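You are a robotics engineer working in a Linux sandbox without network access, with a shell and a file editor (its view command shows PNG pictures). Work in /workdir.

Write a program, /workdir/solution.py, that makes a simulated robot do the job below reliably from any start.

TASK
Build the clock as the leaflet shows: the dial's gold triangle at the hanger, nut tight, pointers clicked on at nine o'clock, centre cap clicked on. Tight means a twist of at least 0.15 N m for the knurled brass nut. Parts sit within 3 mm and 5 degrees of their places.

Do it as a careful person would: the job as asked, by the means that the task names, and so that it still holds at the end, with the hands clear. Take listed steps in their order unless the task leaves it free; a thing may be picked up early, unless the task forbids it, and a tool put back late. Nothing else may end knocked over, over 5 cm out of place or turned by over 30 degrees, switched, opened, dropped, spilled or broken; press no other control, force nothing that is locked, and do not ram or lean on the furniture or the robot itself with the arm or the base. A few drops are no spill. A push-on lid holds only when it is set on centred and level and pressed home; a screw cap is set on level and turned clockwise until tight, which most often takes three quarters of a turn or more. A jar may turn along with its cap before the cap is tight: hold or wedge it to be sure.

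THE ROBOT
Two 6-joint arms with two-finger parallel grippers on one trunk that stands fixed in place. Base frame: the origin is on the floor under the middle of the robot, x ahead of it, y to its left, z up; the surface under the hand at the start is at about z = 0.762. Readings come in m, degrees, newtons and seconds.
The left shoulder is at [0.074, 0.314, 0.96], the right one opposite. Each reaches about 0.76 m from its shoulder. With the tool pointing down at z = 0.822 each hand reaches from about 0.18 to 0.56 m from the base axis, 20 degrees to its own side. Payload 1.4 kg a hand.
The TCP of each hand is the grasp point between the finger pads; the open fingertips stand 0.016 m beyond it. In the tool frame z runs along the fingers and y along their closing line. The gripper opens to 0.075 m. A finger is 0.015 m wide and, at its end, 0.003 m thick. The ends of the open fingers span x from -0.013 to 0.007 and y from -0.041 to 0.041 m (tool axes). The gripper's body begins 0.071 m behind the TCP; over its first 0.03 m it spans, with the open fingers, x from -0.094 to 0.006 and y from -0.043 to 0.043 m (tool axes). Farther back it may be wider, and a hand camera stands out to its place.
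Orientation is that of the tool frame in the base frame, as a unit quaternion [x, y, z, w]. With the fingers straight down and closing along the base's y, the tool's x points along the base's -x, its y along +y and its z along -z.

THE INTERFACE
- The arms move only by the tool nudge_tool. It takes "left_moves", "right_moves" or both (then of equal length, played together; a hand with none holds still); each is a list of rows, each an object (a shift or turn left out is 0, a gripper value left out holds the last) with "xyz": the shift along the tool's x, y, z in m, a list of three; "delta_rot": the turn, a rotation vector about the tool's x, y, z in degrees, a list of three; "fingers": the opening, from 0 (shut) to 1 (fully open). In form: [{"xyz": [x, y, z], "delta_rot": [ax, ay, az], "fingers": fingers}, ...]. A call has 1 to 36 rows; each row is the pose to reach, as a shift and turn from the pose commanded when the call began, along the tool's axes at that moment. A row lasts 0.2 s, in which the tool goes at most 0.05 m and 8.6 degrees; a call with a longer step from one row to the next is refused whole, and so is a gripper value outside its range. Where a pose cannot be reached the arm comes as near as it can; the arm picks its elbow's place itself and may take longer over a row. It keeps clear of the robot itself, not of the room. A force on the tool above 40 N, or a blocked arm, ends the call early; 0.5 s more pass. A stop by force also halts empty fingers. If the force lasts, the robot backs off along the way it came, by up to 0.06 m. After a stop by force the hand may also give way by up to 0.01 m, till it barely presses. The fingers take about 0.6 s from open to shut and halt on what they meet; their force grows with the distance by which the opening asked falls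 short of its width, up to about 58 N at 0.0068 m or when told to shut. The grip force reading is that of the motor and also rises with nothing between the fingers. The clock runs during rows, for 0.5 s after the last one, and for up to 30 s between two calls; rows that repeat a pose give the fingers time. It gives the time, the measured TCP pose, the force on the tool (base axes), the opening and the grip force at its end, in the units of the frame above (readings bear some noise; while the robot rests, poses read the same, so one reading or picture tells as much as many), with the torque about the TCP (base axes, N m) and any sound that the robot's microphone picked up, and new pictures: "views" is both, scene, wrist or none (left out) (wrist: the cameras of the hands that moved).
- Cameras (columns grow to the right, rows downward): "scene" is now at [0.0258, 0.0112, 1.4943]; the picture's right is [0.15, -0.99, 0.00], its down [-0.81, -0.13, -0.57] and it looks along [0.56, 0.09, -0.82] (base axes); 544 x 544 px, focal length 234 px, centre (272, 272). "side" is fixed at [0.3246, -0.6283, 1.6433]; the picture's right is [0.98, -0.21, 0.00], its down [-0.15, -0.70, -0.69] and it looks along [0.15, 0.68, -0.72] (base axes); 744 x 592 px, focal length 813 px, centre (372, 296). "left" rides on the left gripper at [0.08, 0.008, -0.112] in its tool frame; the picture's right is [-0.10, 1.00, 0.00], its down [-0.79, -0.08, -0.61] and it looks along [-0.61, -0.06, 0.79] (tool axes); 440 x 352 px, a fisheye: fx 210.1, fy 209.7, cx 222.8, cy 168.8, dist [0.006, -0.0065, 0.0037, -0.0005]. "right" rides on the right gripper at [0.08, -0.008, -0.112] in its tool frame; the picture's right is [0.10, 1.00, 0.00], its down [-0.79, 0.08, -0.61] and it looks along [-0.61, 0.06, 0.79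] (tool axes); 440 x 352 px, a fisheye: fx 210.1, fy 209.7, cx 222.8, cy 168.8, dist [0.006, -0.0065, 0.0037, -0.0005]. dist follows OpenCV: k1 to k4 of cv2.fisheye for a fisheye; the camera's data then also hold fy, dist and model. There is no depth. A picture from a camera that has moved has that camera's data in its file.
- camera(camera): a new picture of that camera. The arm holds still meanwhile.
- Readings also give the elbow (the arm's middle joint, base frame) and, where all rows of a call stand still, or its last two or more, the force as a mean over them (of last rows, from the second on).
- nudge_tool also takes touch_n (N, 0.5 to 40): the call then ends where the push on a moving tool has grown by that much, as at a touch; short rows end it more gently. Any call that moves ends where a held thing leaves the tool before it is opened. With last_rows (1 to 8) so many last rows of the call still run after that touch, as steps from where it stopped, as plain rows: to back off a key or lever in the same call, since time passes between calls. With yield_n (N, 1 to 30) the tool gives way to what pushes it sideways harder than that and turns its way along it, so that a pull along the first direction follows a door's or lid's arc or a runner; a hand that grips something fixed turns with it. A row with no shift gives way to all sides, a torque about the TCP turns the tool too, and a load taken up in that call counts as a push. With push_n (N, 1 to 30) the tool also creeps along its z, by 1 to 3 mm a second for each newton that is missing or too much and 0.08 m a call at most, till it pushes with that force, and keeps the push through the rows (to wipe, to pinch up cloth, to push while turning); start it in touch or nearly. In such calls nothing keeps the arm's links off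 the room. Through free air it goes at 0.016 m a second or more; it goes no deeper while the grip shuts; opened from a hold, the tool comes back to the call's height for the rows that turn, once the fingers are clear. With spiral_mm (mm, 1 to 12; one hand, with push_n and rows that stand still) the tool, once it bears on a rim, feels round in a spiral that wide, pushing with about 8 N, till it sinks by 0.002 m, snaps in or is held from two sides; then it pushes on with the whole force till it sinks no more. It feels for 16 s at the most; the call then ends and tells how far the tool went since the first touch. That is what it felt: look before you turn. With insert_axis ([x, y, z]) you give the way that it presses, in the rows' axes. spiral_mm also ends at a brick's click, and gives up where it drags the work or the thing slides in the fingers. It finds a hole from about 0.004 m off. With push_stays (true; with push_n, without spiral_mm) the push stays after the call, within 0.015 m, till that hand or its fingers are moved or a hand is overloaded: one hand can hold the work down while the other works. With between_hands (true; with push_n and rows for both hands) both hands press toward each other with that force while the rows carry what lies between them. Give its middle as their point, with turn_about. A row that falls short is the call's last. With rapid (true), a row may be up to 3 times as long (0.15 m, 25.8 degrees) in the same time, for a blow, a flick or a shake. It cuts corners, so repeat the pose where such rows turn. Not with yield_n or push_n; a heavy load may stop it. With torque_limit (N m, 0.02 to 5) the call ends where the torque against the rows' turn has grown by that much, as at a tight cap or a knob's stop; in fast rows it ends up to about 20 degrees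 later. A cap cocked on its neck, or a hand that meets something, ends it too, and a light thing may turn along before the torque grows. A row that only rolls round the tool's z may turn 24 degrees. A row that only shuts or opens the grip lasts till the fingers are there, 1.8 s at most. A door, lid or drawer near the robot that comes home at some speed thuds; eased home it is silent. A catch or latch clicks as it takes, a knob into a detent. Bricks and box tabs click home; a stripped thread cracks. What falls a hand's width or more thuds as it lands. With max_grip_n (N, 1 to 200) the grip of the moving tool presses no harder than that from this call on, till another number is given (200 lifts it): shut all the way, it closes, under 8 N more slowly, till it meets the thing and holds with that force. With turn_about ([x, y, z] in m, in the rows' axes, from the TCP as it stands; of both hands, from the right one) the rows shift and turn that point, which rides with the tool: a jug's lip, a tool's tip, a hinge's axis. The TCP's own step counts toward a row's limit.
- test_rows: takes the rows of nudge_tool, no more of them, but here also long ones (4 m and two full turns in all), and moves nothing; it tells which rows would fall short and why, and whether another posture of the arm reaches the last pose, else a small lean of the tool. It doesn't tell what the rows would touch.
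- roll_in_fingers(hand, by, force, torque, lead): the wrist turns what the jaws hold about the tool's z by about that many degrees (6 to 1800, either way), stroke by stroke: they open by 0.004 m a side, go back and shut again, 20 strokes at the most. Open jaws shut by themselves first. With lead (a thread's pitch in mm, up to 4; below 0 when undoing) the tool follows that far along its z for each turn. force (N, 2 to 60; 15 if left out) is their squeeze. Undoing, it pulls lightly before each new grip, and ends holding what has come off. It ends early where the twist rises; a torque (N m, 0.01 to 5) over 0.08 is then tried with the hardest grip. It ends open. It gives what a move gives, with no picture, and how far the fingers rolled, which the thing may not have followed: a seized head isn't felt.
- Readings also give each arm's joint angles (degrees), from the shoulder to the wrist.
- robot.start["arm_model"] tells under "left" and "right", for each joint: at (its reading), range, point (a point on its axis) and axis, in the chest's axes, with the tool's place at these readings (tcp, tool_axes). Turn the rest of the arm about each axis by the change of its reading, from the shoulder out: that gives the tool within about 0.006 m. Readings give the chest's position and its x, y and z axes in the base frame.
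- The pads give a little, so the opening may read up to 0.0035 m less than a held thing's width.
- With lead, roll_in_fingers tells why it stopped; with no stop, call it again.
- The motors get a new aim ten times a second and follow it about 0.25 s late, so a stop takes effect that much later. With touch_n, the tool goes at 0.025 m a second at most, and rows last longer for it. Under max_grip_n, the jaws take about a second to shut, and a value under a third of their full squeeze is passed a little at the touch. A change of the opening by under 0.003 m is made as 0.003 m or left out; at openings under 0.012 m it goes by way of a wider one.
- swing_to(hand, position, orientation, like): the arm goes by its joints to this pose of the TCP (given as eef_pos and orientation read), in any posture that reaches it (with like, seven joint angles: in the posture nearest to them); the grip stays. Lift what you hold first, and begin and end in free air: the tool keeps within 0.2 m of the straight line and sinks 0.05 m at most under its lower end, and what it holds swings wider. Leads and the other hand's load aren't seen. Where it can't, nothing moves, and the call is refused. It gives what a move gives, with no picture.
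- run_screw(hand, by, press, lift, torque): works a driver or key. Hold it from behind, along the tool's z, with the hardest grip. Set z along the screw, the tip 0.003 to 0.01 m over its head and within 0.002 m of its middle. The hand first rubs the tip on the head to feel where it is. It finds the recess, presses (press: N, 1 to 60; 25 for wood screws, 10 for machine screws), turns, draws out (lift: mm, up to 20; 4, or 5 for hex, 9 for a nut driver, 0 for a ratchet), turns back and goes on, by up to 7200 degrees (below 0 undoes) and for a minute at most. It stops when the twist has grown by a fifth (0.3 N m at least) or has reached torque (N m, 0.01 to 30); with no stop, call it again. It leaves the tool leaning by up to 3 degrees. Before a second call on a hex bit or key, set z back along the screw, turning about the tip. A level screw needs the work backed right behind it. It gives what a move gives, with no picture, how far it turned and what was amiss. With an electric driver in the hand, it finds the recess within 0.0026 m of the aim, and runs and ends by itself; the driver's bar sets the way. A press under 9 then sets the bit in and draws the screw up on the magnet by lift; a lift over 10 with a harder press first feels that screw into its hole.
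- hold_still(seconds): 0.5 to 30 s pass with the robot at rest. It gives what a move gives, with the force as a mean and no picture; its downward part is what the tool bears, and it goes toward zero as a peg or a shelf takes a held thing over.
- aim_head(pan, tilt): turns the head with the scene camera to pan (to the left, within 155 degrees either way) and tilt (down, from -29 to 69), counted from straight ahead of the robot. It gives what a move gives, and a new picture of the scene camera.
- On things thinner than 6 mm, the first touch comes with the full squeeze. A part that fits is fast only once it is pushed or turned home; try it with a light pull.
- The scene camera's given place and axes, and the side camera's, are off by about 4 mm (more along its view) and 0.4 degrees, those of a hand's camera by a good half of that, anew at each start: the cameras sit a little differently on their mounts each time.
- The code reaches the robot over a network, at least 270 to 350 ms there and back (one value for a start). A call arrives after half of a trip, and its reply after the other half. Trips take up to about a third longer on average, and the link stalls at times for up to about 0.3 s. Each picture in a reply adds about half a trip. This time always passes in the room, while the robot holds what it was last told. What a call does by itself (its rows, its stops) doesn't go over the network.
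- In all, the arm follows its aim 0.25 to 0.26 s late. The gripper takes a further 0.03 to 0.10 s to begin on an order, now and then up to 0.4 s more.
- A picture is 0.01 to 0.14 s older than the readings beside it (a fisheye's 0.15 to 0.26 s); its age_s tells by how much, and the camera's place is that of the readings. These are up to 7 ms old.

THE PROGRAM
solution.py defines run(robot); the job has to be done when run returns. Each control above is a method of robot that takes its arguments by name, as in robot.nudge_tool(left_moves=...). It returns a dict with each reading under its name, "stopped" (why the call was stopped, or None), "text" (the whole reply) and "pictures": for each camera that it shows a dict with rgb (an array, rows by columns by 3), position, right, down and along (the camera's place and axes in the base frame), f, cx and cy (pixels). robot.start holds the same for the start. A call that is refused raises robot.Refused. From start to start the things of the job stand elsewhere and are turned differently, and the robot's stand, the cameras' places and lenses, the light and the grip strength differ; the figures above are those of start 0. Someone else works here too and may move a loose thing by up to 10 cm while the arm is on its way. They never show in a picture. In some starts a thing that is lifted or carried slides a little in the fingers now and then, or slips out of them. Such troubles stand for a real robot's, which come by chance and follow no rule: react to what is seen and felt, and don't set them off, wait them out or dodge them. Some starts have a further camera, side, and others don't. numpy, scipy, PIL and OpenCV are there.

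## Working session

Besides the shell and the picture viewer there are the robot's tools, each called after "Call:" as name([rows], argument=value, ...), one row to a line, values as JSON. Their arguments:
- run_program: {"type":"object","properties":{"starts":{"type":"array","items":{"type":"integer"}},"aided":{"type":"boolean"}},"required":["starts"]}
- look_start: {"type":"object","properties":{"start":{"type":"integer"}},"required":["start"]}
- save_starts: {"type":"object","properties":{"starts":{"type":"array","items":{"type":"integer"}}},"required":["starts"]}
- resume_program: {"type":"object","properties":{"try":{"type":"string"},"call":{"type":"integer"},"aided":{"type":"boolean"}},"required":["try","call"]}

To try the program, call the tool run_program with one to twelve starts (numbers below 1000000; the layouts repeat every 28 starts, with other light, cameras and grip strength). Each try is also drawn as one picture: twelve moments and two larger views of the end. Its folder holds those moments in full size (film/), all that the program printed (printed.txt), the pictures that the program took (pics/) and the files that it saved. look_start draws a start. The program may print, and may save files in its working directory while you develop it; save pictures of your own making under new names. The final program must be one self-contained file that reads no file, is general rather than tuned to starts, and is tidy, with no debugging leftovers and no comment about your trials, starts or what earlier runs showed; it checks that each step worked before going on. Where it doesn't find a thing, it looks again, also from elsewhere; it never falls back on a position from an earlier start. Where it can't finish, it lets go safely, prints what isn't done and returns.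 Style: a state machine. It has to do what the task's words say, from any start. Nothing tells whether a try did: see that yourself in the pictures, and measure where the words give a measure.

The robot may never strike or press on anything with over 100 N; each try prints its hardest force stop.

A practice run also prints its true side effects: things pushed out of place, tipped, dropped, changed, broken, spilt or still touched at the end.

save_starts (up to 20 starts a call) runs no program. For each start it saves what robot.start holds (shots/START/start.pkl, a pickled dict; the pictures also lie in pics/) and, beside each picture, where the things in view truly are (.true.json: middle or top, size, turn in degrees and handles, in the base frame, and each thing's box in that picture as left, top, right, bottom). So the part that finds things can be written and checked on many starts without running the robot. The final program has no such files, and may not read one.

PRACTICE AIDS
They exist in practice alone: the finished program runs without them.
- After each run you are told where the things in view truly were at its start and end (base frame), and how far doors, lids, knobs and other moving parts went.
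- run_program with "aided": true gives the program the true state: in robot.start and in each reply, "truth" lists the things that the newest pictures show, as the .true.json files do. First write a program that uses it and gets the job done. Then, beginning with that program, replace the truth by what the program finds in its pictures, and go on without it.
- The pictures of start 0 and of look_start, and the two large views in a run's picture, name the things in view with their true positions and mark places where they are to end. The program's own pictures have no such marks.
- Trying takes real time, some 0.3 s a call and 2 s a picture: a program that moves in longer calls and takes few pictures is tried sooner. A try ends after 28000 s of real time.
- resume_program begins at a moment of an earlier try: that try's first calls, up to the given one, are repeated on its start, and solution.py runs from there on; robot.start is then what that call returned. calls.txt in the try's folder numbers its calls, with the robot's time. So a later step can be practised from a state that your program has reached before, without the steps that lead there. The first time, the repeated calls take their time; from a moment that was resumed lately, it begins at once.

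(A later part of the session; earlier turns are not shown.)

```bash
cd /workdir; ls runs/004_start11 runs/004_start11/pics; cut -c1-400 runs/004_start11/printed.txt | head -60; cat runs/004_start11/calls.txt | head -5 | cut -c1-300
```

```text
runs/004_start11:
calls.txt
film
film.png
log.pkl
pics
printed.txt
solution.py

runs/004_start11/pics:
000_left.json
000_left.png
000_right.json
000_right.png
000_scene.json
000_scene.png
000_side.json
000_side.png
002_left.json
002_left.png
005_left.json
005_left.png
007_left.json
007_left.png
010_left.json
010_left.png
012_left.json
012_left.png
015_left.json
015_left.png
017_left.json
017_left.png
020_left.json
020_left.png
022_left.json
022_left.png
025_left.json
025_left.png
027_left.json
027_left.png
027_scene.json
027_scene.png
029_left.json
029_left.png
032_right.json
032_right.png
034_right.json
034_right.png
037_right.json
037_right.png
039_right.json
039_right.png
042_right.json
042_right.png
044_right.json
044_right.png
047_right.json
047_right.png
047_scene.json
047_scene.png
048_side.json
048_side.png
/workdir/runs/004_start11 ['.link', 'solution.py', 'printed.txt', 'pics'] True 2
['Refused', 'start']
[{'name': 'black rubber spacer', 'centre': [0.564, 0.262, 0.759], 'size': [0.032, 0.032, 0.004], 'yaw': -94.0, 'tilt': 0, 'foot_top_z': [0.757, 0.761]}, {'name': 'poured clock dial', 'centre': [0.534, 0.394, 0.797], 'size': [0.15, 0.15, 0.006], 'yaw': -24.0, 'tilt': 0, 'foot_top_z': [0.794, 0.8]}, {'name': 'brass washer', 'centre': [0.469, 0.269, 0.758], 'size': [0.021, 0.022, 0.002], 'yaw': -94.0
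left t 2.4 err mm [-9.5 -0.3  1.2] rot [1.03 0.8  1.03] None [-3.4, 0.3, -1.0] [0.3, 36.2, 0.0, 70.3, 74.3, 91.0, 1.4]
left t 3.4 err mm [ 5.3 -1.4  2.4] rot [ 0.   -1.03 -0.23] None [-3.8, -1.2, -0.8] [0.2, 38.1, 0.0, 66.7, 74.2, 90.0, 0.0]
clock: 3.4
left_eef_pos: [0.4553, 0.2986, 0.9224]
left_orientation: [0.002, 1.0, 0.0, 0.009]
left_force: [-3.8, -1.2, -0.8]
left_ft_torque: [0.01, -0.02, 0.03]
left_gripper_width: 0.0749
left_grip_force: 0.1
left_joint angles: [0.2, 38.1, 0.0, 66.7, 74.2, 90.0, 0.0]
left_elbow: [0.2431, 0.299, 1.168]
right_eef_pos: [0.2732, -0.4494, 1.0156]
right_orientation: [0.008, 1.0, -0.008, -0.01]
right_force: [-0.5, 1.2, -0.6]
right_ft_torque: [-0.02, 0.03, -0.01]
right_gripper_width: 0.0749
right_grip_force: 0.1
right_joint angles: [-29.5, 6.5, 0.0, 89.8, 84.2, 91.3, -28.7]
right_elbow: [0.103, -0.3249, 1.222]
left joints allow a turn about the tool's z of: [120.0, -120.0]
chest position: [0.0, 0.0, 0.96]
chest axes: [[1.0, 0.0, 0.0], [0.0, 1.0, 0.0], [0.0, 0.0, 1.0]]
head pan, tilt: [4.6, 56.6]
dict_keys(['stopped', 'text', 'clock', 'left_eef_pos', 'left_orientation', 'left_force', 'left_ft_torque', 'left_gripper_width', 'left_grip_force', 'left_joint angles', 'left_elbow', 'right_eef_pos', 'right_orientation', 'right_force', 'right_ft_torque', 'right_gripper_width', 'right_grip_force', 'right_joint angles', 'right_elbow', "left joints allow a turn about the tool's z of", 'chest position
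left t 5.5 err mm [17.4 -7.2  6.1] rot [ 0.8  -6.54  0.  ] None [-2.9, -0.6, -0.6] [-9.3, 67.0, 0.0, 26.0, 80.5, 89.8, -9.3]
left t 6.6 err mm [ 24.6  -5.4 -12.8] rot [ 0.92 -6.88 -0.34] None [-2.3, -0.4, -1.2] [-9.4, 69.2, 0.0, 26.1, 77.7, 89.8, -9.8]
left t 8.2 err mm [-47.   -7.5  11. ] rot [-2.41 11.25  0.23] None [4.4, 1.7, 0.6] [-11.3, 57.7, 0.0, 54.7, 79.0, 89.9, -11.1]
left t 9.4 err mm [3.7 1.9 6.9] rot [ 0.11 -1.15 -0.11] None [4.3, 0.9, 0.3] [-11.1, 57.2, 0.0, 53.3, 68.4, 89.9, -11.2]
left t 11.4 err mm [  2.3   0.5 -11.6] rot [-0.34 -1.15 -1.95] None [2.2, -0.4, -1.0] [3.6, 53.2, 0.0, 57.0, 68.5, 89.8, 1.6]
left t 12.6 err mm [-0.1 -1.5  5.2] rot [-0.11 -0.57  0.23] None [-1.8, 0.7, -0.4] [3.7, 52.9, 0.0, 53.8, 72.7, 89.9, 3.9]
left t 14.2 err mm [-1.1  0.7 40.2] rot [-0.46 -6.54  0.34] None [-2.7, 0.2, -0.2] [3.9, 73.0, 0.0, 20.0, 80.4, 90.0, 4.3]
left t 15.3 err mm [14.2 -0.3 31. ] rot [-0.69 -9.76  0.69] None [-3.2, -0.9, -0.1] [3.8, 73.5, 0.0, 21.2, 75.6, 89.9, 4.4]
left t 17.2 err mm [-54.    2.8   5.7] rot [ 0.92 14.02  0.46] None [3.0, -0.6, -0.1] [3.9, 50.9, 0.0, 75.8, 67.3, 89.9, 4.4]
left t 18.8 err mm [ 9.4 -1.1  6.9] rot [-0.11 -2.06  0.57] None [3.0, -0.3, -0.4] [3.9, 48.5, 0.0, 75.4, 54.0, 90.0, 4.4]
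left t 20.5 err mm [-0.5 -0.1 -0.4] rot [-0.11 -0.46  0.46] None [2.4, -0.5, -0.7] [3.9, 48.5, 0.0, 77.3, 53.7, 90.0, 4.3]
left t 21.6 err mm [-1.1  0.  -0.7] rot [-0.11 -0.34  0.  ] None [0.2, -1.3, 0.0] [3.9, 48.5, 0.0, 77.3, 53.8, 90.0, 3.9]
left t 22.8 err mm [-1.3  0.2 -0.5] rot [ 0.   -0.34 -0.11] None [-0.7, -0.2, 0.8] [3.9, 48.5, 0.0, 77.3, 53.9, 90.0, 3.8]
left t 23.9 err mm [6.8 0.  5.4] rot [-0.11 -1.6  -0.11] None [-2.6, -0.3, -1.4] [3.9, 48.5, 0.0, 75.7, 54.2, 90.0, 3.7]
left t 25.9 err mm [  3.1  -0.9 -13.1] rot [ 0.34  1.03 -1.83] None [0.4, -0.4, -0.9] [13.2, 43.3, 0.0, 59.5, 78.2, 90.1, 11.4]
left t 27.0 err mm [-2.3 -0.3 -0.4] rot [ 0.34  1.15 -0.23] None [1.0, -0.2, -0.6] [13.1, 42.0, 0.0, 58.9, 80.4, 90.1, 12.9]
left t 28.6 err mm [-45.9  90.6  37.5] rot [-1.26 -4.36  0.11] None [-2.9, 0.6, -1.2] [17.7, 51.1, 0.0, 40.2, 84.1, 90.1, 17.9]
left t 29.9 err mm [-41.5  85.6  37.8] rot [-1.6  -5.39  0.57] None [-4.5, 0.4, -1.9] [18.1, 51.8, 0.0, 38.7, 83.8, 90.1, 18.7]
left t 31.1 err mm [-40.8  83.6  37.7] rot [-3.26 -5.01 30.32] None [-4.1, 1.2, -0.5] [18.3, 52.0, 0.0, 38.3, 83.8, 90.1, 18.6]
left t 32.2 err mm [-38.4  77.1  31.8] rot [-3.29 -5.12 29.63] None [-4.8, 2.0, -1.9] [19.0, 53.4, 0.0, 37.1, 83.5, 90.1, 18.6]
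left t 35.2 err mm [ 3.   3.7 10.9] rot [1.49 3.44 0.23] None [2.1, 0.5, 1.1] [-8.2, 18.3, 0.0, 81.5, 83.3, 92.0, -7.9]
left t 36.3 err mm [-14.5   2.    1.6] rot [ 1.15  3.78 -1.03] None [2.0, -0.6, 0.7] [-8.3, 14.5, 0.0, 88.6, 80.5, 91.7, -9.3]
right t 39.5 err mm [-1.  -3.3  4.1] rot [-0.23 -0.69  1.26] None [-3.9, 0.6, -1.1] [12.8, 39.8, 0.0, 63.6, 76.0, 90.4, 11.5]
right t 40.5 err mm [ 2.2 -0.5  1.3] rot [-0.23 -0.69 -0.23] None [-3.4, -1.0, -1.3] [13.0, 40.8, 0.0, 62.4, 76.1, 90.3, 13.2]
right t 42.4 err mm [-53.6 -29.3  53. ] rot [ 0.   -0.92 -0.46] None [-2.5, -0.8, 1.0] [15.3, 70.7, 0.0, 22.3, 86.1, 90.3, 15.7]
right t 43.5 err mm [-51.4 -28.5  57. ] rot [ 0.23 -1.49 -0.57] None [-1.1, -0.4, 0.3] [15.3, 71.4, 0.0, 19.9, 87.2, 90.2, 15.8]
right t 44.8 err mm [-56.6  87.3  50.7] rot [ 0.   -0.8  -1.26] None [-1.6, -0.8, 0.2] [14.4, 72.3, 0.0, 19.7, 87.3, 90.3, 15.7]
right t 45.9 err mm [-50.   73.2  37.5] rot [-0.11 -0.69 -1.95] None [-0.6, -0.3, -0.1] [12.7, 74.5, 0.0, 18.3, 86.6, 90.3, 14.7]
right t 47.5 err mm [-18.6  -1.4 -17.5] rot [-1.03  5.62 -0.11] None [2.1, 0.3, -0.4] [7.2, 55.0, 0.0, 70.7, 60.0, 90.3, 7.4]
right t 48.6 err mm [3.5 1.5 0.8] rot [ 0.34 -1.38  0.34] None [1.9, 0.0, 0.4] [7.1, 51.0, 0.0, 72.2, 55.3, 89.8, 6.7]
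right t 50.4 err mm [15.4 -1.9 20.6] rot [ 1.95 -5.04  2.18] None [-3.9, -0.2, 0.4] [18.6, 54.2, 0.0, 61.2, 59.2, 89.7, 16.4]
right t 51.5 err mm [-1.3 -2.6 -2.5] rot [ 0.11  0.69 -0.57] None [-4.1, -1.9, -0.5] [18.9, 58.5, 0.0, 59.1, 63.0, 89.7, 19.5]
right t 53.5 err mm [  2.5   3.2 -32.5] rot [-0.69  2.29  0.34] None [-0.6, -0.4, -1.1] [24.9, 57.1, 0.0, 39.2, 86.1, 89.7, 24.6]
1 2.4 s nudge_tool
2 3.4 s nudge_tool
3 5.5 s nudge_tool
4 6.6 s nudge_tool
5 8.2 s nudge_tool
```

```bash
cd /workdir; cat > mont.py <<'EOF'
import sys
from PIL import Image, ImageDraw
def mont(files,out,cols=4,scale=1.0,crop=None):
    ims=[]
    for f in files:
        im=Image.open(f).convert('RGB') if isinstance(f,str) else Image.fromarray(f)
        if crop: im=im.crop(crop)
        if scale!=1: im=im.resize((int(im.width*scale),int(im.height*scale)),Image.BICUBIC)
        if isinstance(f,str): ImageDraw.Draw(im).text((2,2),'/'.join(f.split('/')[-3::2]),fill=(255,255,0))
        ims.append(im)
    w=max(i.width for i in ims);h=max(i.height for i in ims)
    W=Image.new('RGB',(w*min(cols,len(ims)),h*((len(ims)+cols-1)//cols)))
    for i,m in enumerate(ims): W.paste(m,((i%cols)*w,(i//cols)*h))
    W.save(out)
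if __name__=='__main__':
    crop=None if sys.argv[3]=='-' else tuple(map(int,sys.argv[3].split(',')))
    mont(sys.argv[4:],'v/m.png',int(sys.argv[1]),float(sys.argv[2]),crop)
EOF
P=runs/004_start11/pics; python3 mont.py 3 1.5 - $P/{002,007,012,015,020,025}_left.png $P/{037,039,042}_right.png
```

```text
(no output)
```

View /workdir/v/m.png

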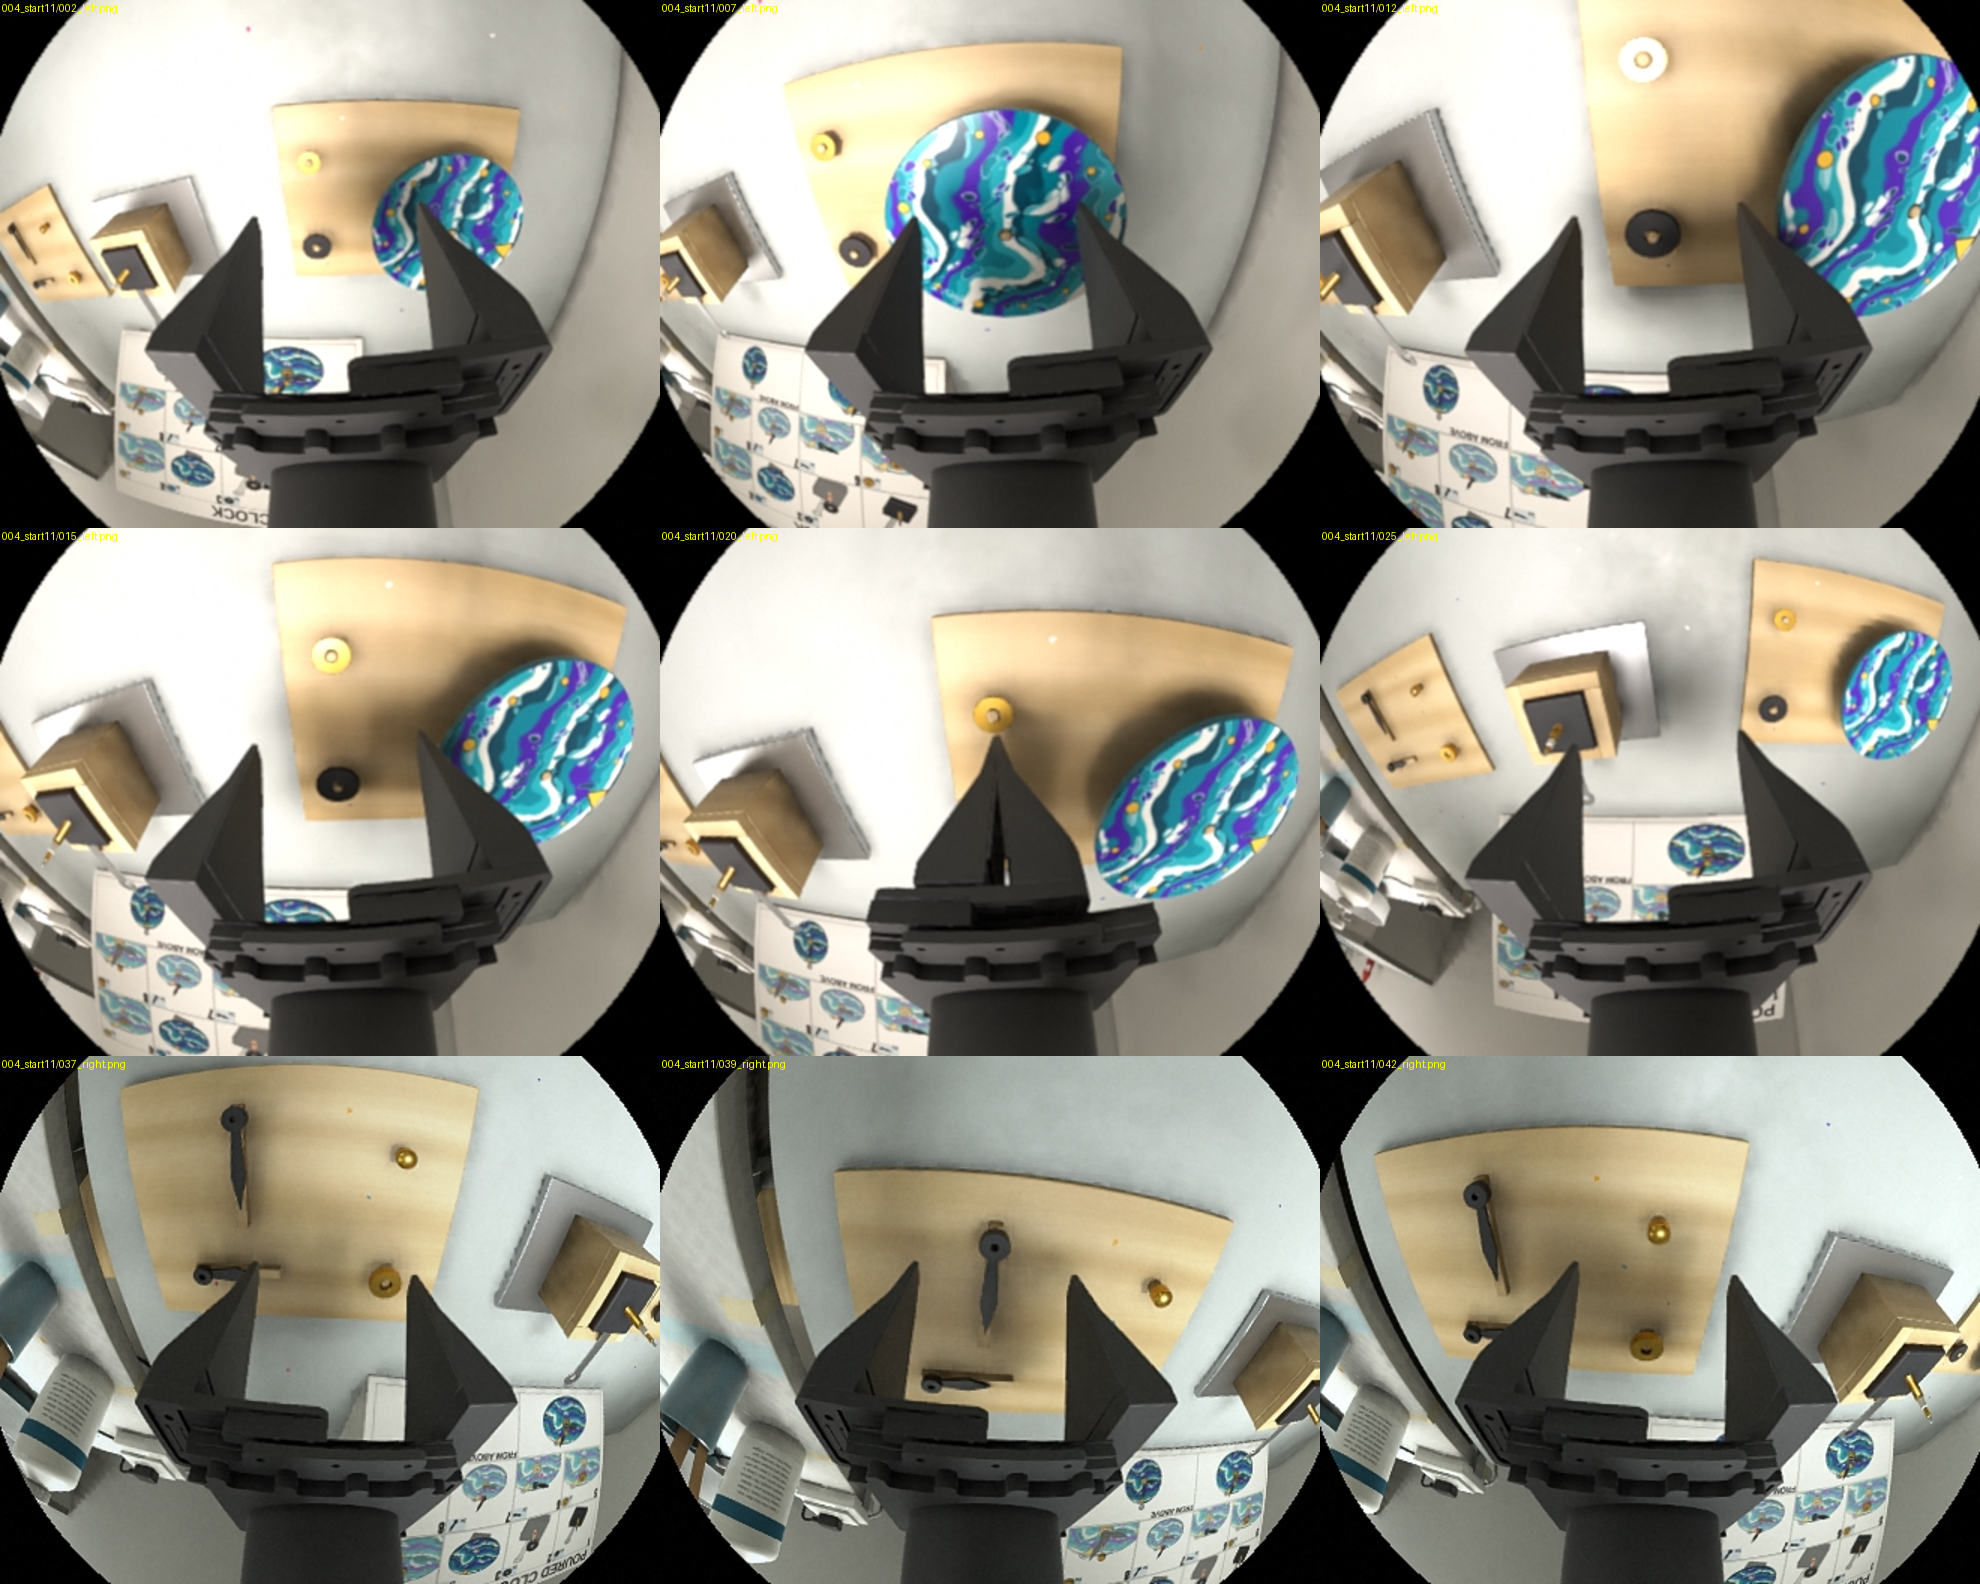

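```bash
cd /workdir; cat > kin.py <<'EOF'
import numpy as np
from scipy.spatial.transform import Rotation as Rot
def rv2m(v): return Rot.from_rotvec(v).as_matrix()
def m2rv(R): return Rot.from_matrix(R).as_rotvec()
def Rz(d): return rv2m([0,0,np.radians(d)])
def Ry(d): return rv2m([0,np.radians(d),0])
def Rx(d): return rv2m([np.radians(d),0,0])
DOWN=np.diag([-1.,1,-1])
def lean(az,tilt): return Rz(az)@Ry(-tilt)@DOWN
class Chain:
    def __init__(s,start,hand):
        m=start['arm_model'][hand]; k=[0,1,3,4,5,6]
        c=np.array(start['chest position'])
        s.at=np.array(m['at'])[k]; s.rng=np.array(m['range'])[k]
        s.pt=np.array(m['point'])[k]+[0,0,0.96]; a=np.array(m['axis'])[k]; s.ax=a/np.linalg.norm(a,axis=1)[:,None]
        s.p=np.array(m['tcp'])+[0,0,0.96]; s.R=Rot.from_matrix(np.array(m['tool_axes']).T).as_matrix()
    def fk(s,q,jac=False):
        R=np.eye(3);t=np.zeros(3);A=[];P=[]
        for i in range(6):
            A.append(R@s.ax[i]);P.append(R@s.pt[i]+t)
            Ri=rv2m(s.ax[i]*np.radians(q[i]-s.at[i])); t=t+R@(s.pt[i]-Ri@s.pt[i]); R=R@Ri
        p=R@s.p+t;Rt=R@s.R
        if not jac: return p,Rt
        A=np.array(A);P=np.array(P)
        return p,Rt,np.vstack([np.cross(A,p-P).T,A.T]),P
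    def ik(s,p,R,q0,it=60,clip=True):
        q=np.array(q0,float)
        for _ in range(it):
            p1,R1,J,_=s.fk(q,True)
            e=np.r_[p-p1,0.2*m2rv(R@R1.T)]; J=J*np.array([1,1,1,.2,.2,.2])[:,None]
            if np.linalg.norm(e)<1e-6: break
            dq=np.degrees(np.linalg.solve(J.T@J+1e-5*np.eye(6),J.T@e)); dq*=min(1,15/np.abs(dq).max())
            q=q+dq
            if clip: q=np.clip(q,s.rng[:,0],s.rng[:,1])
        return q,np.linalg.norm(e)
def joints(r,h): return np.array(r[h+'_joint angles'])[[0,1,3,4,5,6]]
def pose(r,h): return np.array(r[h+'_eef_pos']), Rot.from_quat(r[h+'_orientation']).as_matrix()
EOF
python3 -c "
from kin import *
import pickle
np.set_printoptions(precision=1,suppress=True,linewidth=150)
st=pickle.load(open('shots/11/start.pkl','rb')); L=pickle.load(open('runs/004_start11/log.pkl','rb'))
C={h:Chain(st,h) for h in ('left','right')}
for r in L[:-1:3]:
    for h in C:
        p,R=C[h].fk(joints(r,h)); p1,R1=pose(r,h); print(h,(p-p1)*1e3,np.degrees(m2rv(R@R1.T)),end=' | ')
    print()
def scan(h,p,name,azs=None):
    b=np.array([0.06,0.3 if h=='left' else -0.3]); rad=np.degrees(np.arctan2(p[1]-b[1],p[0]-b[0]))
    print(name,h,p,'radial',round(rad),'dist',round(np.hypot(*(p[:2]-b)),3))
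    for daz in azs or (0,):
      out=[]
      for t in (0,10,15,20,25,30,35,45):
        q,e=C[h].ik(np.array(p),lean(rad+daz,t),[0,50,60,60,90,0])
        out.append(f'{t}:'+(f'{q[2]:.0f}' if e<1e-3 else '--'))
      print('   daz',daz,' '.join(out))
scan('left',np.array([0.601,0.278,0.77]),'spacer',(0,30,60))
scan('left',np.array([0.597,0.148,0.77]),'spacer')
scan('right',np.array([0.6,-0.1,0.77]),'nut')
scan('right',np.array([0.583,-0.049,0.77]),'nut')
scan('right',np.array([0.6,-0.34,0.77]),'hour',(0,45,90))
for y in (0.14,0.06,-0.04):
  for z in (0.83,0.88):
    scan('left',np.array([0.53,y,z]),'shaft',(0,45,-45,90,-90))
scan('right',np.array([0.53,0.14,0.88]),'shaft',(0,45,-45))
scan('right',np.array([0.53,0.06,0.88]),'shaft',(0,45,-45))
"
```

```text
left [-0.1  0.1 -0.3] [0. 0. 0.] | right [0.2 0.1 0.1] [ 0.  -0.1  0.1] | 
left [-0.  -0.2  0.4] [-0. -0. -0.] | right [0.3 0.1 0.2] [ 0.  -0.1  0.1] | 
left [0.2 0.3 0.4] [ 0.1 -0.1 -0. ] | right [ 0.2 -0.   0.2] [-0.1 -0.1  0.1] | 
left [-0.  -0.1  0. ] [-0.1 -0.1  0. ] | right [ 0.2 -0.   0.2] [-0.1 -0.1  0.1] | 
left [-0.3 -0.1  0.1] [-0.1  0.1  0. ] | right [0.1 0.5 0.2] [ 0.1 -0.1  0. ] | 
left [-0.1  0.2  0.2] [-0.1 -0.  -0. ] | right [ 0.1 -0.2  0.1] [ 0.  -0.1  0.1] | 
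left [0.3 0.  0.5] [ 0.1 -0.  -0. ] | right [-0.1 -0.1 -0.3] [-0.1  0.1 -0. ] | 
spacer left [0.6 0.3 0.8] radial -2 dist 0.541
   daz 0 0:-- 10:-- 15:38 20:55 25:67 30:76 35:85 45:98
   daz 30 0:-- 10:-- 15:35 20:51 25:62 30:71 35:79 45:91
   daz 60 0:-- 10:-- 15:23 20:39 25:47 30:54 35:59 45:68
spacer left [0.6 0.1 0.8] radial -16 dist 0.558
   daz 0 0:-- 10:-- 15:-- 20:43 25:58 30:69 35:78 45:92
nut right [ 0.6 -0.1  0.8] radial 20 dist 0.576
   daz 0 0:-- 10:-- 15:-- 20:-- 25:46 30:60 35:70 45:86
nut right [ 0.6 -0.   0.8] radial 26 dist 0.58
   daz 0 0:-- 10:-- 15:-- 20:-- 25:42 30:57 35:68 45:84
hour right [ 0.6 -0.3  0.8] radial -4 dist 0.541
   daz 0 0:-- 10:-- 15:38 20:55 25:67 30:76 35:85 45:98
   daz 45 0:-- 10:-- 15:31 20:46 25:56 30:65 35:71 45:82
   daz 90 0:-- 10:-- 15:-- 20:-- 25:-- 30:-- 35:-- 45:--
shaft left [0.5 0.1 0.8] radial -19 dist 0.496
   daz 0 0:-- 10:49 15:62 20:73 25:82 30:90 35:97 45:110
   daz 45 0:-- 10:50 15:59 20:67 25:74 30:80 35:86 45:96
   daz -45 0:-- 10:50 15:59 20:67 25:74 30:80 35:86 45:96
   daz 90 0:50 10:50 15:50 20:50 25:48 30:47 35:45 45:38
   daz -90 0:50 10:50 15:50 20:50 25:49 30:47 35:45 45:38
shaft left [0.5 0.1 0.9] radial -19 dist 0.496
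   daz 0 0:-- 10:37 15:54 20:66 25:75 30:84 35:92 45:106
   daz 45 0:-- 10:38 15:50 20:59 25:67 30:74 35:80 45:91
   daz -45 0:-- 10:38 15:50 20:59 25:67 30:74 35:80 45:91
   daz 90 0:38 10:39 15:38 20:37 25:36 30:34 35:-- 45:--
   daz -90 0:38 10:39 15:38 20:37 25:36 30:34 35:-- 45:--
shaft left [0.5 0.1 0.8] radial -27 dist 0.528
   daz 0 0:-- 10:-- 15:42 20:57 25:68 30:78 35:86 45:100
   daz 45 0:-- 10:-- 15:36 20:49 25:59 30:66 35:73 45:85
   daz -45 0:-- 10:-- 15:36 20:49 25:59 30:66 35:73 45:85
   daz 90 0:-- 10:-- 15:-- 20:-- 25:-- 30:-- 35:-- 45:--
   daz -90 0:-- 10:-- 15:-- 20:-- 25:-- 30:-- 35:-- 45:--
shaft left [0.5 0.1 0.9] radial -27 dist 0.528
   daz 0 0:-- 10:-- 15:22 20:48 25:61 30:72 35:81 45:96
   daz 45 0:-- 10:-- 15:-- 20:37 25:50 30:59 35:67 45:80
   daz -45 0:-- 10:-- 15:-- 20:37 25:50 30:59 35:67 45:80
   daz 90 0:-- 10:-- 15:-- 20:-- 25:-- 30:-- 35:-- 45:--
   daz -90 0:-- 10:-- 15:-- 20:-- 25:-- 30:-- 35:-- 45:--
shaft left [ 0.5 -0.   0.8] radial -36 dist 0.58
   daz 0 0:-- 10:-- 15:-- 20:-- 25:32 30:52 35:64 45:82
   daz 45 0:-- 10:-- 15:-- 20:-- 25:-- 30:25 35:43 45:62
   daz -45 0:-- 10:-- 15:-- 20:-- 25:-- 30:25 35:43 45:62
   daz 90 0:-- 10:-- 15:-- 20:-- 25:-- 30:-- 35:-- 45:--
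   daz -90 0:-- 10:-- 15:-- 20:-- 25:-- 30:-- 35:-- 45:--
shaft left [ 0.5 -0.   0.9] radial -36 dist 0.58
   daz 0 0:-- 10:-- 15:-- 20:-- 25:-- 30:42 35:57 45:78
   daz 45 0:-- 10:-- 15:-- 20:-- 25:-- 30:-- 35:30 45:56
   daz -45 0:-- 10:-- 15:-- 20:-- 25:-- 30:-- 35:30 45:56
   daz 90 0:-- 10:-- 15:-- 20:-- 25:-- 30:-- 35:-- 45:--
   daz -90 0:-- 10:-- 15:-- 20:-- 25:-- 30:-- 35:-- 45:--
shaft right [0.5 0.1 0.9] radial 43 dist 0.644
   daz 0 0:-- 10:-- 15:-- 20:-- 25:-- 30:-- 35:-- 45:43
   daz 45 0:-- 10:-- 15:-- 20:-- 25:-- 30:-- 35:-- 45:--
   daz -45 0:-- 10:-- 15:-- 20:-- 25:-- 30:-- 35:-- 45:--
shaft right [0.5 0.1 0.9] radial 37 dist 0.592
   daz 0 0:-- 10:-- 15:-- 20:-- 25:-- 30:27 35:50 45:73
   daz 45 0:-- 10:-- 15:-- 20:-- 25:-- 30:-- 35:-- 45:48
   daz -45 0:-- 10:-- 15:-- 20:-- 25:-- 30:-- 35:-- 45:48
```

```bash
cd /workdir; cat > ex.py <<'EOF'
import numpy as np, pickle
from kin import *
np.set_printoptions(precision=2,suppress=True,linewidth=170)
ST=None
class X:
    def __init__(s,robot,st=None):
        s.robot=robot; s.r=robot.start; s.log=[]
        st=st or robot.start
        s.C={h:Chain(st,h) for h in ('left','right')}
        s.cmd={h:pose(s.r,h) for h in s.C}; s.q={h:joints(s.r,h) for h in s.C}
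    def rec(s,r,tag):
        s.r=r; s.log.append(dict(r,tag=tag,cmd=dict(s.cmd),qc=dict(s.q))); return r
    def swing(s,h,p,R):
        q,e=s.C[h].ik(np.array(p),R,s.q[h]); assert e<1e-3,(p,e,q)
        like=list(np.insert(q,2,0.))
        r=s.robot.swing_to(hand=h,position=list(map(float,p)),orientation=list(Rot.from_matrix(R).as_quat()),like=like)
        s.cmd[h]=(np.array(p),R); s.q[h]=q; return s.rec(r,'swing')
    def play(s,h,poses,fingers=None,tag='',**k):
        p0,R0=s.cmd[h]
        rows=[dict(xyz=list(R0.T@(p-p0)),delta_rot=list(np.degrees(m2rv(R0.T@R)))) for p,R in poses]
        if fingers is not None:
            for o in rows: o['fingers']=fingers
        r=s.robot.nudge_tool(**{h+'_moves':rows},**k)
        s.cmd[h]=poses[-1]; s.q[h]=s.C[h].ik(*poses[-1],s.q[h])[0]
        if r['stopped']: print('STOP',r['stopped'])
        return s.rec(r,tag)
    def go(s,h,p,R,step=0.03,rstep=6,**k):
        p=np.array(p,float); p0,R0=s.cmd[h]; rv=m2rv(R0.T@R)
        q,e=s.C[h].ik(p,R,s.q[h]); assert e<1e-3,(p,e,q)
        n=int(max(1,np.ceil(np.linalg.norm(p-p0)/step),np.ceil(np.degrees(np.linalg.norm(rv))/rstep)))
        return s.play(h,[(p0+(p-p0)*i/n,R0@rv2m(rv*i/n)) for i in range(1,n+1)],**k)
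    def goq(s,h,qs,**k): return s.play(h,[s.C[h].fk(q) for q in qs],**k)
    def qm(s,h): return s.C[h].ik(*pose(s.r,h),joints(s.r,h),clip=False)[0]
    def show(s,h,t=''):
        p,R=pose(s.r,h)
        print(t,h,s.r['clock'],'dp',(p-s.cmd[h][0])*1e3,'dq',joints(s.r,h)-s.q[h],'F',s.r[h+'_force'])
    def save(s): pickle.dump(s.log,open('log.pkl','wb'))
EOF
cat > solution.py <<'EOF'
import sys; sys.path.insert(0,'/workdir')
from ex import *
def run(robot):
    x=X(robot)
    x.swing('left',[0.47,0.12,0.95],lean(-25,30)); x.show('left','swing'); print(x.r['text'])
    q0=x.q['left'].copy()
    path=list(np.arange(1,16)*0.2)+list(3-np.arange(1,31)*0.2)+list(-3+np.arange(1,16)*0.2)
    for a in path:
        x.goq('left',[q0+a],tag='ramp'); print(round(a,1),x.qm('left')-q0,x.r['left_force'])
    for rep in range(4):
        s=1 if rep<2 else -1
        x.goq('left',[q0+s*2,q0+s*4,q0+s*4]); x.goq('left',[q0+s*a for a in np.linspace(4,0,9)[1:]]); print('approach',s,x.qm('left')-q0)
    for rep in range(3):
        x.goq('left',[q0+a*(-1)**i for i,a in enumerate(np.linspace(2,0,20))]); print('dither',x.qm('left')-q0)
    for rep in range(3):
        x.goq('left',[q0+a*(-1)**(i//2) for i,a in enumerate(np.linspace(1.6,0,36))]); print('dither2',x.qm('left')-q0)
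    r=robot.hold_still(seconds=5); x.rec(r,'hold'); print('hold',x.qm('left')-q0)
    x.save()
EOF
```

```text
(no output)
```

Call:
run_program(starts=[11])

```text
start 11: the program crashed; ended at 82 s after 70 calls; force stops 0; side effects: none; picture: runs/005_start11/film.png
truly, at the start (base frame, m): black rubber spacer middle [0.564, 0.262, 0.759], turned -94.0 degrees; poured clock dial middle [0.534, 0.394, 0.797], turned -24.0 degrees; brass washer middle [0.469, 0.269, 0.758], turned -94.0 degrees; knurled brass nut middle [0.572, -0.134, 0.761], turned -87.0 degrees; short hour pointer middle [0.578, -0.257, 0.76], turned -87.0 degrees; long minute pointer middle [0.489, -0.243, 0.76], turned -87.0 degrees; brass centre cap middle [0.478, -0.138, 0.762], turned -87.0 degrees; gold bottle lid middle [0.293, -0.601, 0.778], turned to 0.0 degrees (shut 0.0, open 150.0); gold bottle cap middle [0.293, -0.611, 0.778], turned 2.0 degrees; berry bottle lid middle [0.193, -0.605, 0.778], turned to 0.0 degrees (shut 0.0, open 150.0); berry bottle cap middle [0.194, -0.615, 0.778], turned 6.0 degrees; copper jar cap middle [0.14, -0.614, 0.787], turned 2.0 degrees; gold paint bottle middle [0.295, -0.655, 0.778], turned 2.0 degrees; clock movement middle [0.565, 0.06, 0.831], turned -90.0 degrees; berry paint bottle middle [0.199, -0.658, 0.778], turned 6.0 degrees; violet bottle lid middle [0.089, -0.605, 0.778], turned to 0.0 degrees (shut 0.0, open 150.0)
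truly, at the end (base frame, m): black rubber spacer middle [0.564, 0.262, 0.759], turned -94.0 degrees; poured clock dial middle [0.534, 0.394, 0.797], turned -24.0 degrees; brass washer middle [0.469, 0.269, 0.758], turned -94.0 degrees; knurled brass nut middle [0.572, -0.134, 0.761], turned -87.0 degrees; short hour pointer middle [0.578, -0.257, 0.76], turned -87.0 degrees; long minute pointer middle [0.489, -0.243, 0.76], turned -87.0 degrees; brass centre cap middle [0.478, -0.138, 0.762], turned -87.0 degrees; clock movement middle [0.565, 0.06, 0.831], turned -90.0 degrees; movement holder middle [0.53, 0.06, 0.775], turned -90.0 degrees; gold bottle lid middle [0.293, -0.601, 0.778], turned to 0.0 degrees (shut 0.0, open 150.0); gold bottle cap middle [0.293, -0.611, 0.778], turned 2.0 degrees; berry bottle lid middle [0.193, -0.605, 0.778], turned to 0.0 degrees (shut 0.0, open 150.0); berry bottle cap middle [0.194, -0.615, 0.778], turned 6.0 degrees; copper jar cap middle [0.14, -0.614, 0.787], turned 2.0 degrees; gold paint bottle middle [0.295, -0.655, 0.778], turned 2.0 degrees; dial board middle [0.521, 0.355, 0.771], turned -94.0 degrees
truly, parts that move: gold bottle lid turns from 0 (shut) to 150 (open) degrees: 0 at the start, 0 to 0 on the way, 0 at the end; berry bottle lid turns from 0 (shut) to 150 (open) degrees: 0 at the start, 0 to 0 on the way, 0 at the end; violet bottle lid turns from 0 (shut) to 150 (open) degrees: 0 at the start, 0 to 0 on the way, 0 at the end
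.76 -0.29 -1.02 -0.82] [0.7, -0.1, -1.2]
-2.0 [-1.59 -0.01 -1.12 -0.68 -1.22 -0.98] [1.5, -0.1, -2.2]
-2.2 [-1.7  -0.37 -1.39 -0.87 -1.3  -1.21] [0.7, 0.1, -0.3]
-2.4 [-1.97 -0.53 -1.66 -1.2  -1.71 -1.52] [0.2, -1.0, -1.2]
-2.6 [-2.03 -0.77 -1.48 -1.61 -1.78 -1.57] [0.6, -1.2, -0.8]
-2.8 [-2.35 -1.02 -1.71 -1.63 -2.08 -2.07] [0.7, -0.4, -0.2]
-3.0 [-2.41 -1.06 -1.71 -1.72 -2.11 -2.14] [-0.1, -0.3, -1.1]
-2.8 [-2.38 -1.17 -1.64 -1.91 -2.03 -2.02] [1.1, -0.6, -0.5]
-2.6 [-2.33 -1.12 -1.73 -1.85 -1.89 -2.01] [0.3, -0.6, 0.1]
-2.4 [-2.31 -1.15 -1.69 -1.89 -1.99 -1.97] [0.3, -1.2, -0.7]
-2.2 [-2.29 -1.29 -1.46 -2.13 -2.11 -2.05] [0.2, 0.8, 0.8]
-2.0 [-2.22 -1.18 -1.68 -1.86 -2.11 -2.07] [-0.2, -0.9, -0.9]
-1.8 [-2.01 -1.14 -1.7  -1.87 -1.88 -1.93] [0.1, -0.1, -1.1]
-1.6 [-1.99 -1.15 -1.66 -1.9  -1.87 -1.92] [0.3, 0.1, -1.1]
-1.4 [-1.78 -1.18 -1.57 -2.   -1.79 -1.87] [0.4, -0.3, 0.0]
-1.2 [-1.73 -1.2  -1.54 -2.01 -1.76 -1.83] [-0.3, 0.2, -0.5]
-1.0 [-1.61 -1.08 -1.63 -1.93 -1.89 -1.91] [0.1, 0.2, -0.1]
-0.8 [-1.54 -1.11 -1.52 -2.01 -1.85 -1.85] [-0.4, 0.1, -0.4]
-0.6 [-1.13 -1.02 -1.59 -1.78 -1.54 -1.52] [1.4, -0.7, -0.1]
-0.4 [-0.87 -1.04 -1.37 -1.47 -1.27 -1.44] [0.1, 0.9, 1.2]
-0.2 [-0.77 -1.07 -0.75 -1.43 -1.05 -1.24] [0.3, 0.0, 0.8]
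0.0 [-0.68 -1.   -0.8  -1.25 -1.04 -1.16] [0.1, 0.1, 0.4]
approach 1 [0.28 1.86 1.38 1.11 1.12 0.97]
approach 1 [0.33 1.72 1.01 1.33 0.96 1.03]
approach -1 [-0.45 -1.51 -0.47 -1.56 -0.95 -0.97]
approach -1 [-0.35 -1.28 -0.89 -1.22 -0.77 -0.79]
Traceback (most recent call last):
  File "solution.py", line 14, in run
    x.goq('left',[q0+a*(-1)**i for i,a in enumerate(np.linspace(2,0,20))]); print('dither',x.qm('left')-q0)
    ~~~~~^^^^^^^^^^^^^^^^^^^^^^^^^^^^^^^^^^^^^^^^^^^^^^^^^^^^^^^^^^^^^^^^^
  File "/workdir/ex.py", line 32, in goq
    def goq(s,h,qs,**k): return s.play(h,[s.C[h].fk(q) for q in qs],**k)
                                ~~~~~~^^^^^^^^^^^^^^^^^^^^^^^^^^^^^^^^^^
  File "/workdir/ex.py", line 23, in play
    r=s.robot.nudge_tool(**{h+'_moves':rows},**k)
Refused: row 2 steps farther than a row can; nothing moved
```

```bash
cd /workdir; d=$(ls -d runs/* | tail -1); cut -c1-200 $d/printed.txt | grep -v "^right\|^chest\|^head"
```

```text
swing left 1.2 dp [-13.1   4.8   2.1] dq [ 0.13 -0.47 -0.76  4.33  1.02  3.04] F [-0.3, 0.0, 0.5]
clock: 1.2
left_eef_pos: [0.4569, 0.1248, 0.9521]
left_orientation: [0.184, 0.955, -0.049, 0.228]
left_force: [-0.3, 0.0, 0.5]
left_ft_torque: [0.01, 0.01, 0.0]
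left_gripper_width: 0.0749
left_grip_force: 0.1
left_joint angles: [23.7, 20.6, 0.0, 87.9, 44.6, 90.3, 1.8]
left_elbow: [0.1631, 0.2551, 1.2069]
0.2 [ 0.25 -0.51 -0.4   0.86  0.83  1.01] [-0.1, -1.3, 0.9]
0.4 [ 0.38 -0.38 -0.42  0.98  0.8   0.92] [-0.1, 0.6, -0.9]
0.6 [ 0.44 -0.39 -0.12  0.92  0.92  1.07] [-0.2, -0.5, 1.1]
0.8 [ 0.56 -0.42  0.33  0.89  1.    1.08] [0.1, 0.8, 1.1]
1.0 [ 0.59 -0.21  0.37  0.88  0.97  1.13] [-0.4, -0.6, 0.3]
1.2 [ 0.87 -0.02  0.39  0.92  1.11  1.15] [-1.3, 0.5, 0.8]
1.4 [0.83 0.25 0.48 1.01 0.87 1.08] [0.0, -0.1, 0.7]
1.6 [0.93 0.22 0.7  0.82 0.89 1.06] [0.0, 0.3, 1.2]
1.8 [1.38 0.74 0.56 1.14 0.98 1.14] [-0.8, 0.4, -0.3]
2.0 [1.51 0.79 1.11 1.03 1.04 1.17] [-0.6, -0.2, 0.6]
2.2 [1.92 1.19 1.47 1.17 1.41 1.18] [-1.5, 1.0, -0.3]
2.4 [2.06 1.16 1.61 1.06 1.5  1.41] [0.2, -0.7, 1.3]
2.6 [2.08 1.27 1.78 1.17 1.6  1.69] [0.0, 0.3, 0.6]
2.8 [2.27 1.41 2.19 1.16 1.92 1.84] [0.1, -0.5, 1.4]
3.0 [2.49 1.54 2.3  1.44 2.13 2.04] [0.5, 0.4, 1.0]
2.8 [2.39 1.78 2.25 1.73 2.1  1.98] [-0.6, -0.1, 0.6]
2.6 [2.42 1.72 2.38 1.68 2.24 2.09] [-0.3, 1.3, 0.3]
2.4 [2.29 1.68 2.48 1.61 2.19 1.98] [-0.5, -0.5, 0.3]
2.2 [2.28 1.67 2.5  1.61 2.18 1.97] [-1.6, 0.3, -1.2]
2.0 [2.14 1.72 2.33 1.72 2.15 1.95] [-1.1, 0.2, -0.4]
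1.8 [2.13 1.65 2.41 1.6  2.17 1.93] [-2.1, 0.1, -0.2]
1.6 [2.1  1.67 2.32 1.67 2.16 1.91] [-1.6, 0.7, -1.1]
1.4 [1.94 1.66 2.27 1.73 2.12 1.87] [-0.5, 1.2, -0.3]
1.2 [1.48 1.7  2.12 1.81 1.9  1.83] [-0.9, 0.6, -0.6]
1.0 [1.45 1.58 2.26 1.64 1.8  1.8 ] [-1.0, 0.7, -0.6]
0.8 [1.17 1.54 2.17 1.64 1.62 1.69] [0.3, 0.3, -1.2]
0.6 [1.09 1.53 1.68 1.65 1.54 1.46] [0.0, -0.8, -1.2]
0.4 [0.85 1.48 1.65 1.6  1.49 1.35] [0.2, 0.6, -1.8]
0.2 [0.48 1.44 1.06 1.52 0.76 1.  ] [-1.6, 0.1, -0.8]
0.0 [0.35 1.54 0.63 1.62 0.74 0.85] [-0.5, -0.4, -0.9]
-0.2 [0.27 1.51 0.54 1.36 0.64 0.66] [0.2, 0.2, -2.0]
-0.4 [-0.01  1.19  0.56  0.69  0.43  0.26] [1.1, -0.2, 0.1]
-0.6 [-0.14  1.17  0.54  0.61  0.28  0.17] [0.4, -1.2, -1.8]
-0.8 [-0.3   0.92  0.47  0.27 -0.05 -0.07] [1.2, -1.5, -0.1]
-1.0 [-0.49  0.63  0.46 -0.03 -0.1  -0.04] [1.0, -0.9, -1.7]
-1.2 [-0.67  0.66 -0.14  0.03 -0.47 -0.26] [0.5, 0.2, -0.1]
-1.4 [-0.86  0.5  -0.35 -0.08 -0.45 -0.36] [0.6, -0.6, -0.2]
-1.6 [-1.12  0.35 -0.35 -0.21 -0.8  -0.67] [0.8, 0.3, -1.2]
-1.8 [-1.32  0.24 -0.76 -0.29 -1.02 -0.82] [0.7, -0.1, -1.2]
-2.0 [-1.59 -0.01 -1.12 -0.68 -1.22 -0.98] [1.5, -0.1, -2.2]
-2.2 [-1.7  -0.37 -1.39 -0.87 -1.3  -1.21] [0.7, 0.1, -0.3]
-2.4 [-1.97 -0.53 -1.66 -1.2  -1.71 -1.52] [0.2, -1.0, -1.2]
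-2.6 [-2.03 -0.77 -1.48 -1.61 -1.78 -1.57] [0.6, -1.2, -0.8]
-2.8 [-2.35 -1.02 -1.71 -1.63 -2.08 -2.07] [0.7, -0.4, -0.2]
-3.0 [-2.41 -1.06 -1.71 -1.72 -2.11 -2.14] [-0.1, -0.3, -1.1]
-2.8 [-2.38 -1.17 -1.64 -1.91 -2.03 -2.02] [1.1, -0.6, -0.5]
-2.6 [-2.33 -1.12 -1.73 -1.85 -1.89 -2.01] [0.3, -0.6, 0.1]
-2.4 [-2.31 -1.15 -1.69 -1.89 -1.99 -1.97] [0.3, -1.2, -0.7]
-2.2 [-2.29 -1.29 -1.46 -2.13 -2.11 -2.05] [0.2, 0.8, 0.8]
-2.0 [-2.22 -1.18 -1.68 -1.86 -2.11 -2.07] [-0.2, -0.9, -0.9]
-1.8 [-2.01 -1.14 -1.7  -1.87 -1.88 -1.93] [0.1, -0.1, -1.1]
-1.6 [-1.99 -1.15 -1.66 -1.9  -1.87 -1.92] [0.3, 0.1, -1.1]
-1.4 [-1.78 -1.18 -1.57 -2.   -1.79 -1.87] [0.4, -0.3, 0.0]
-1.2 [-1.73 -1.2  -1.54 -2.01 -1.76 -1.83] [-0.3, 0.2, -0.5]
-1.0 [-1.61 -1.08 -1.63 -1.93 -1.89 -1.91] [0.1, 0.2, -0.1]
-0.8 [-1.54 -1.11 -1.52 -2.01 -1.85 -1.85] [-0.4, 0.1, -0.4]
-0.6 [-1.13 -1.02 -1.59 -1.78 -1.54 -1.52] [1.4, -0.7, -0.1]
-0.4 [-0.87 -1.04 -1.37 -1.47 -1.27 -1.44] [0.1, 0.9, 1.2]
-0.2 [-0.77 -1.07 -0.75 -1.43 -1.05 -1.24] [0.3, 0.0, 0.8]
0.0 [-0.68 -1.   -0.8  -1.25 -1.04 -1.16] [0.1, 0.1, 0.4]
approach 1 [0.28 1.86 1.38 1.11 1.12 0.97]
approach 1 [0.33 1.72 1.01 1.33 0.96 1.03]
approach -1 [-0.45 -1.51 -0.47 -1.56 -0.95 -0.97]
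approach -1 [-0.35 -1.28 -0.89 -1.22 -0.77 -0.79]
Traceback (most recent call last):
  File "solution.py", line 14, in run
    x.goq('left',[q0+a*(-1)**i for i,a in enumerate(np.linspace(2,0,20))]); print('dither',x.qm('left')-q0)
    ~~~~~^^^^^^^^^^^^^^^^^^^^^^^^^^^^^^^^^^^^^^^^^^^^^^^^^^^^^^^^^^^^^^^^^
  File "/workdir/ex.py", line 32, in goq
    def goq(s,h,qs,**k): return s.play(h,[s.C[h].fk(q) for q in qs],**k)
                                ~~~~~~^^^^^^^^^^^^^^^^^^^^^^^^^^^^^^^^^^
  File "/workdir/ex.py", line 23, in play
    r=s.robot.nudge_tool(**{h+'_moves':rows},**k)
Refused: row 2 steps farther than a row can; nothing moved
```

```bash
cd /workdir; cat > solution.py <<'EOF'
import sys; sys.path.insert(0,'/workdir')
from ex import *
def run(robot):
    x=X(robot)
    try: body(x,robot)
    finally: x.save()
def hv(az): return np.array([np.cos(np.radians(az)),np.sin(np.radians(az)),0])
def body(x,robot):
    def shot(h,p,R,tag,**k):
        x.go(h,p,R,**k); x.play(h,[x.cmd[h]]*2,views='wrist',tag=tag)
    x.swing('left',[0.47,0.12,0.95],lean(-25,30)); x.rec(robot.hold_still(seconds=1),'h')
    q0=x.q['left'].copy()
    b=np.array([.5,1.5,.8,1.4,.95,.95])
    for rep in range(3):
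        x.goq('left',[q0+b*a*(-1)**i for i,a in enumerate(np.linspace(1.6,0,20))]); print('dither',x.qm('left')-q0)
    for rep in range(3):
        x.goq('left',[q0+b*a*(-1)**(i//2) for i,a in enumerate(np.linspace(1.5,0.3,36))]+[]); print('dither2',x.qm('left')-q0)
    S=np.array([0.53,0.06,0])
    shot('left',S+[0,0,0.89],lean(-27,30),'shaft30')
    shot('left',S+0.03*hv(-27)+[0,0,0.89],lean(-27,40),'shaft40')
    shot('left',S+0.06*hv(-27)+[0,0,0.89],lean(-27,50),'shaft50')
    shot('left',S+0.07*hv(-27)+[0,0,0.895],lean(-27,65),'shaft65')
    shot('left',S-0.04*hv(-27)+[0,0,0.89],lean(-27,65),'shaft65b')
    shot('left',S-0.04*hv(-27)+[0,0,0.84],lean(-27,60),'shaft60c')
    x.go('left',[0.45,0.2,0.9],lean(-10,45))
    shot('left',[0.52,0.26,0.81],lean(-5,55),'washer side')
    shot('left',[0.60,0.255,0.81],lean(-5,55),'spacer side')
    shot('left',[0.44,0.25,0.81],lean(-5,55),'back')
    shot('left',[0.41,0.36,0.80],lean(10,60),'dial side')
    x.go('left',[0.40,0.2,0.95],lean(-10,30))
    x.go('left',[0.40,0.02,0.93],lean(0,30))
    x.swing('right',[0.36,-0.2,0.95],lean(60,50))
    shot('right',[0.37,-0.075,0.96],lean(90,50),'finger side')
    x.play('left',[x.cmd['left']]*4,fingers=0.2,views='wrist',tag='l .2')
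    shot('right',[0.39,-0.035,0.94],lean(90,50),'finger side2')
    x.rec(robot.camera(camera='side'),'side')
    x.go('right',[0.40,-0.25,0.90],lean(20,50))
    x.go('left',[0.35,0.30,0.95],lean(0,30))
    shot('right',[0.53,-0.23,0.81],lean(10,55),'min')
    shot('right',[0.62,-0.25,0.81],lean(10,55),'hour')
    shot('right',[0.62,-0.11,0.81],lean(20,55),'nut')
    shot('right',[0.53,-0.12,0.81],lean(20,55),'cap')
    shot('right',[0.49,-0.18,0.81],lean(60,55),'min side')
    shot('right',[0.52,-0.24,0.80],lean(10,20),'min top')
    shot('right',[0.58,-0.26,0.80],lean(10,25),'hour top')
EOF
```

```text
(no output)
```

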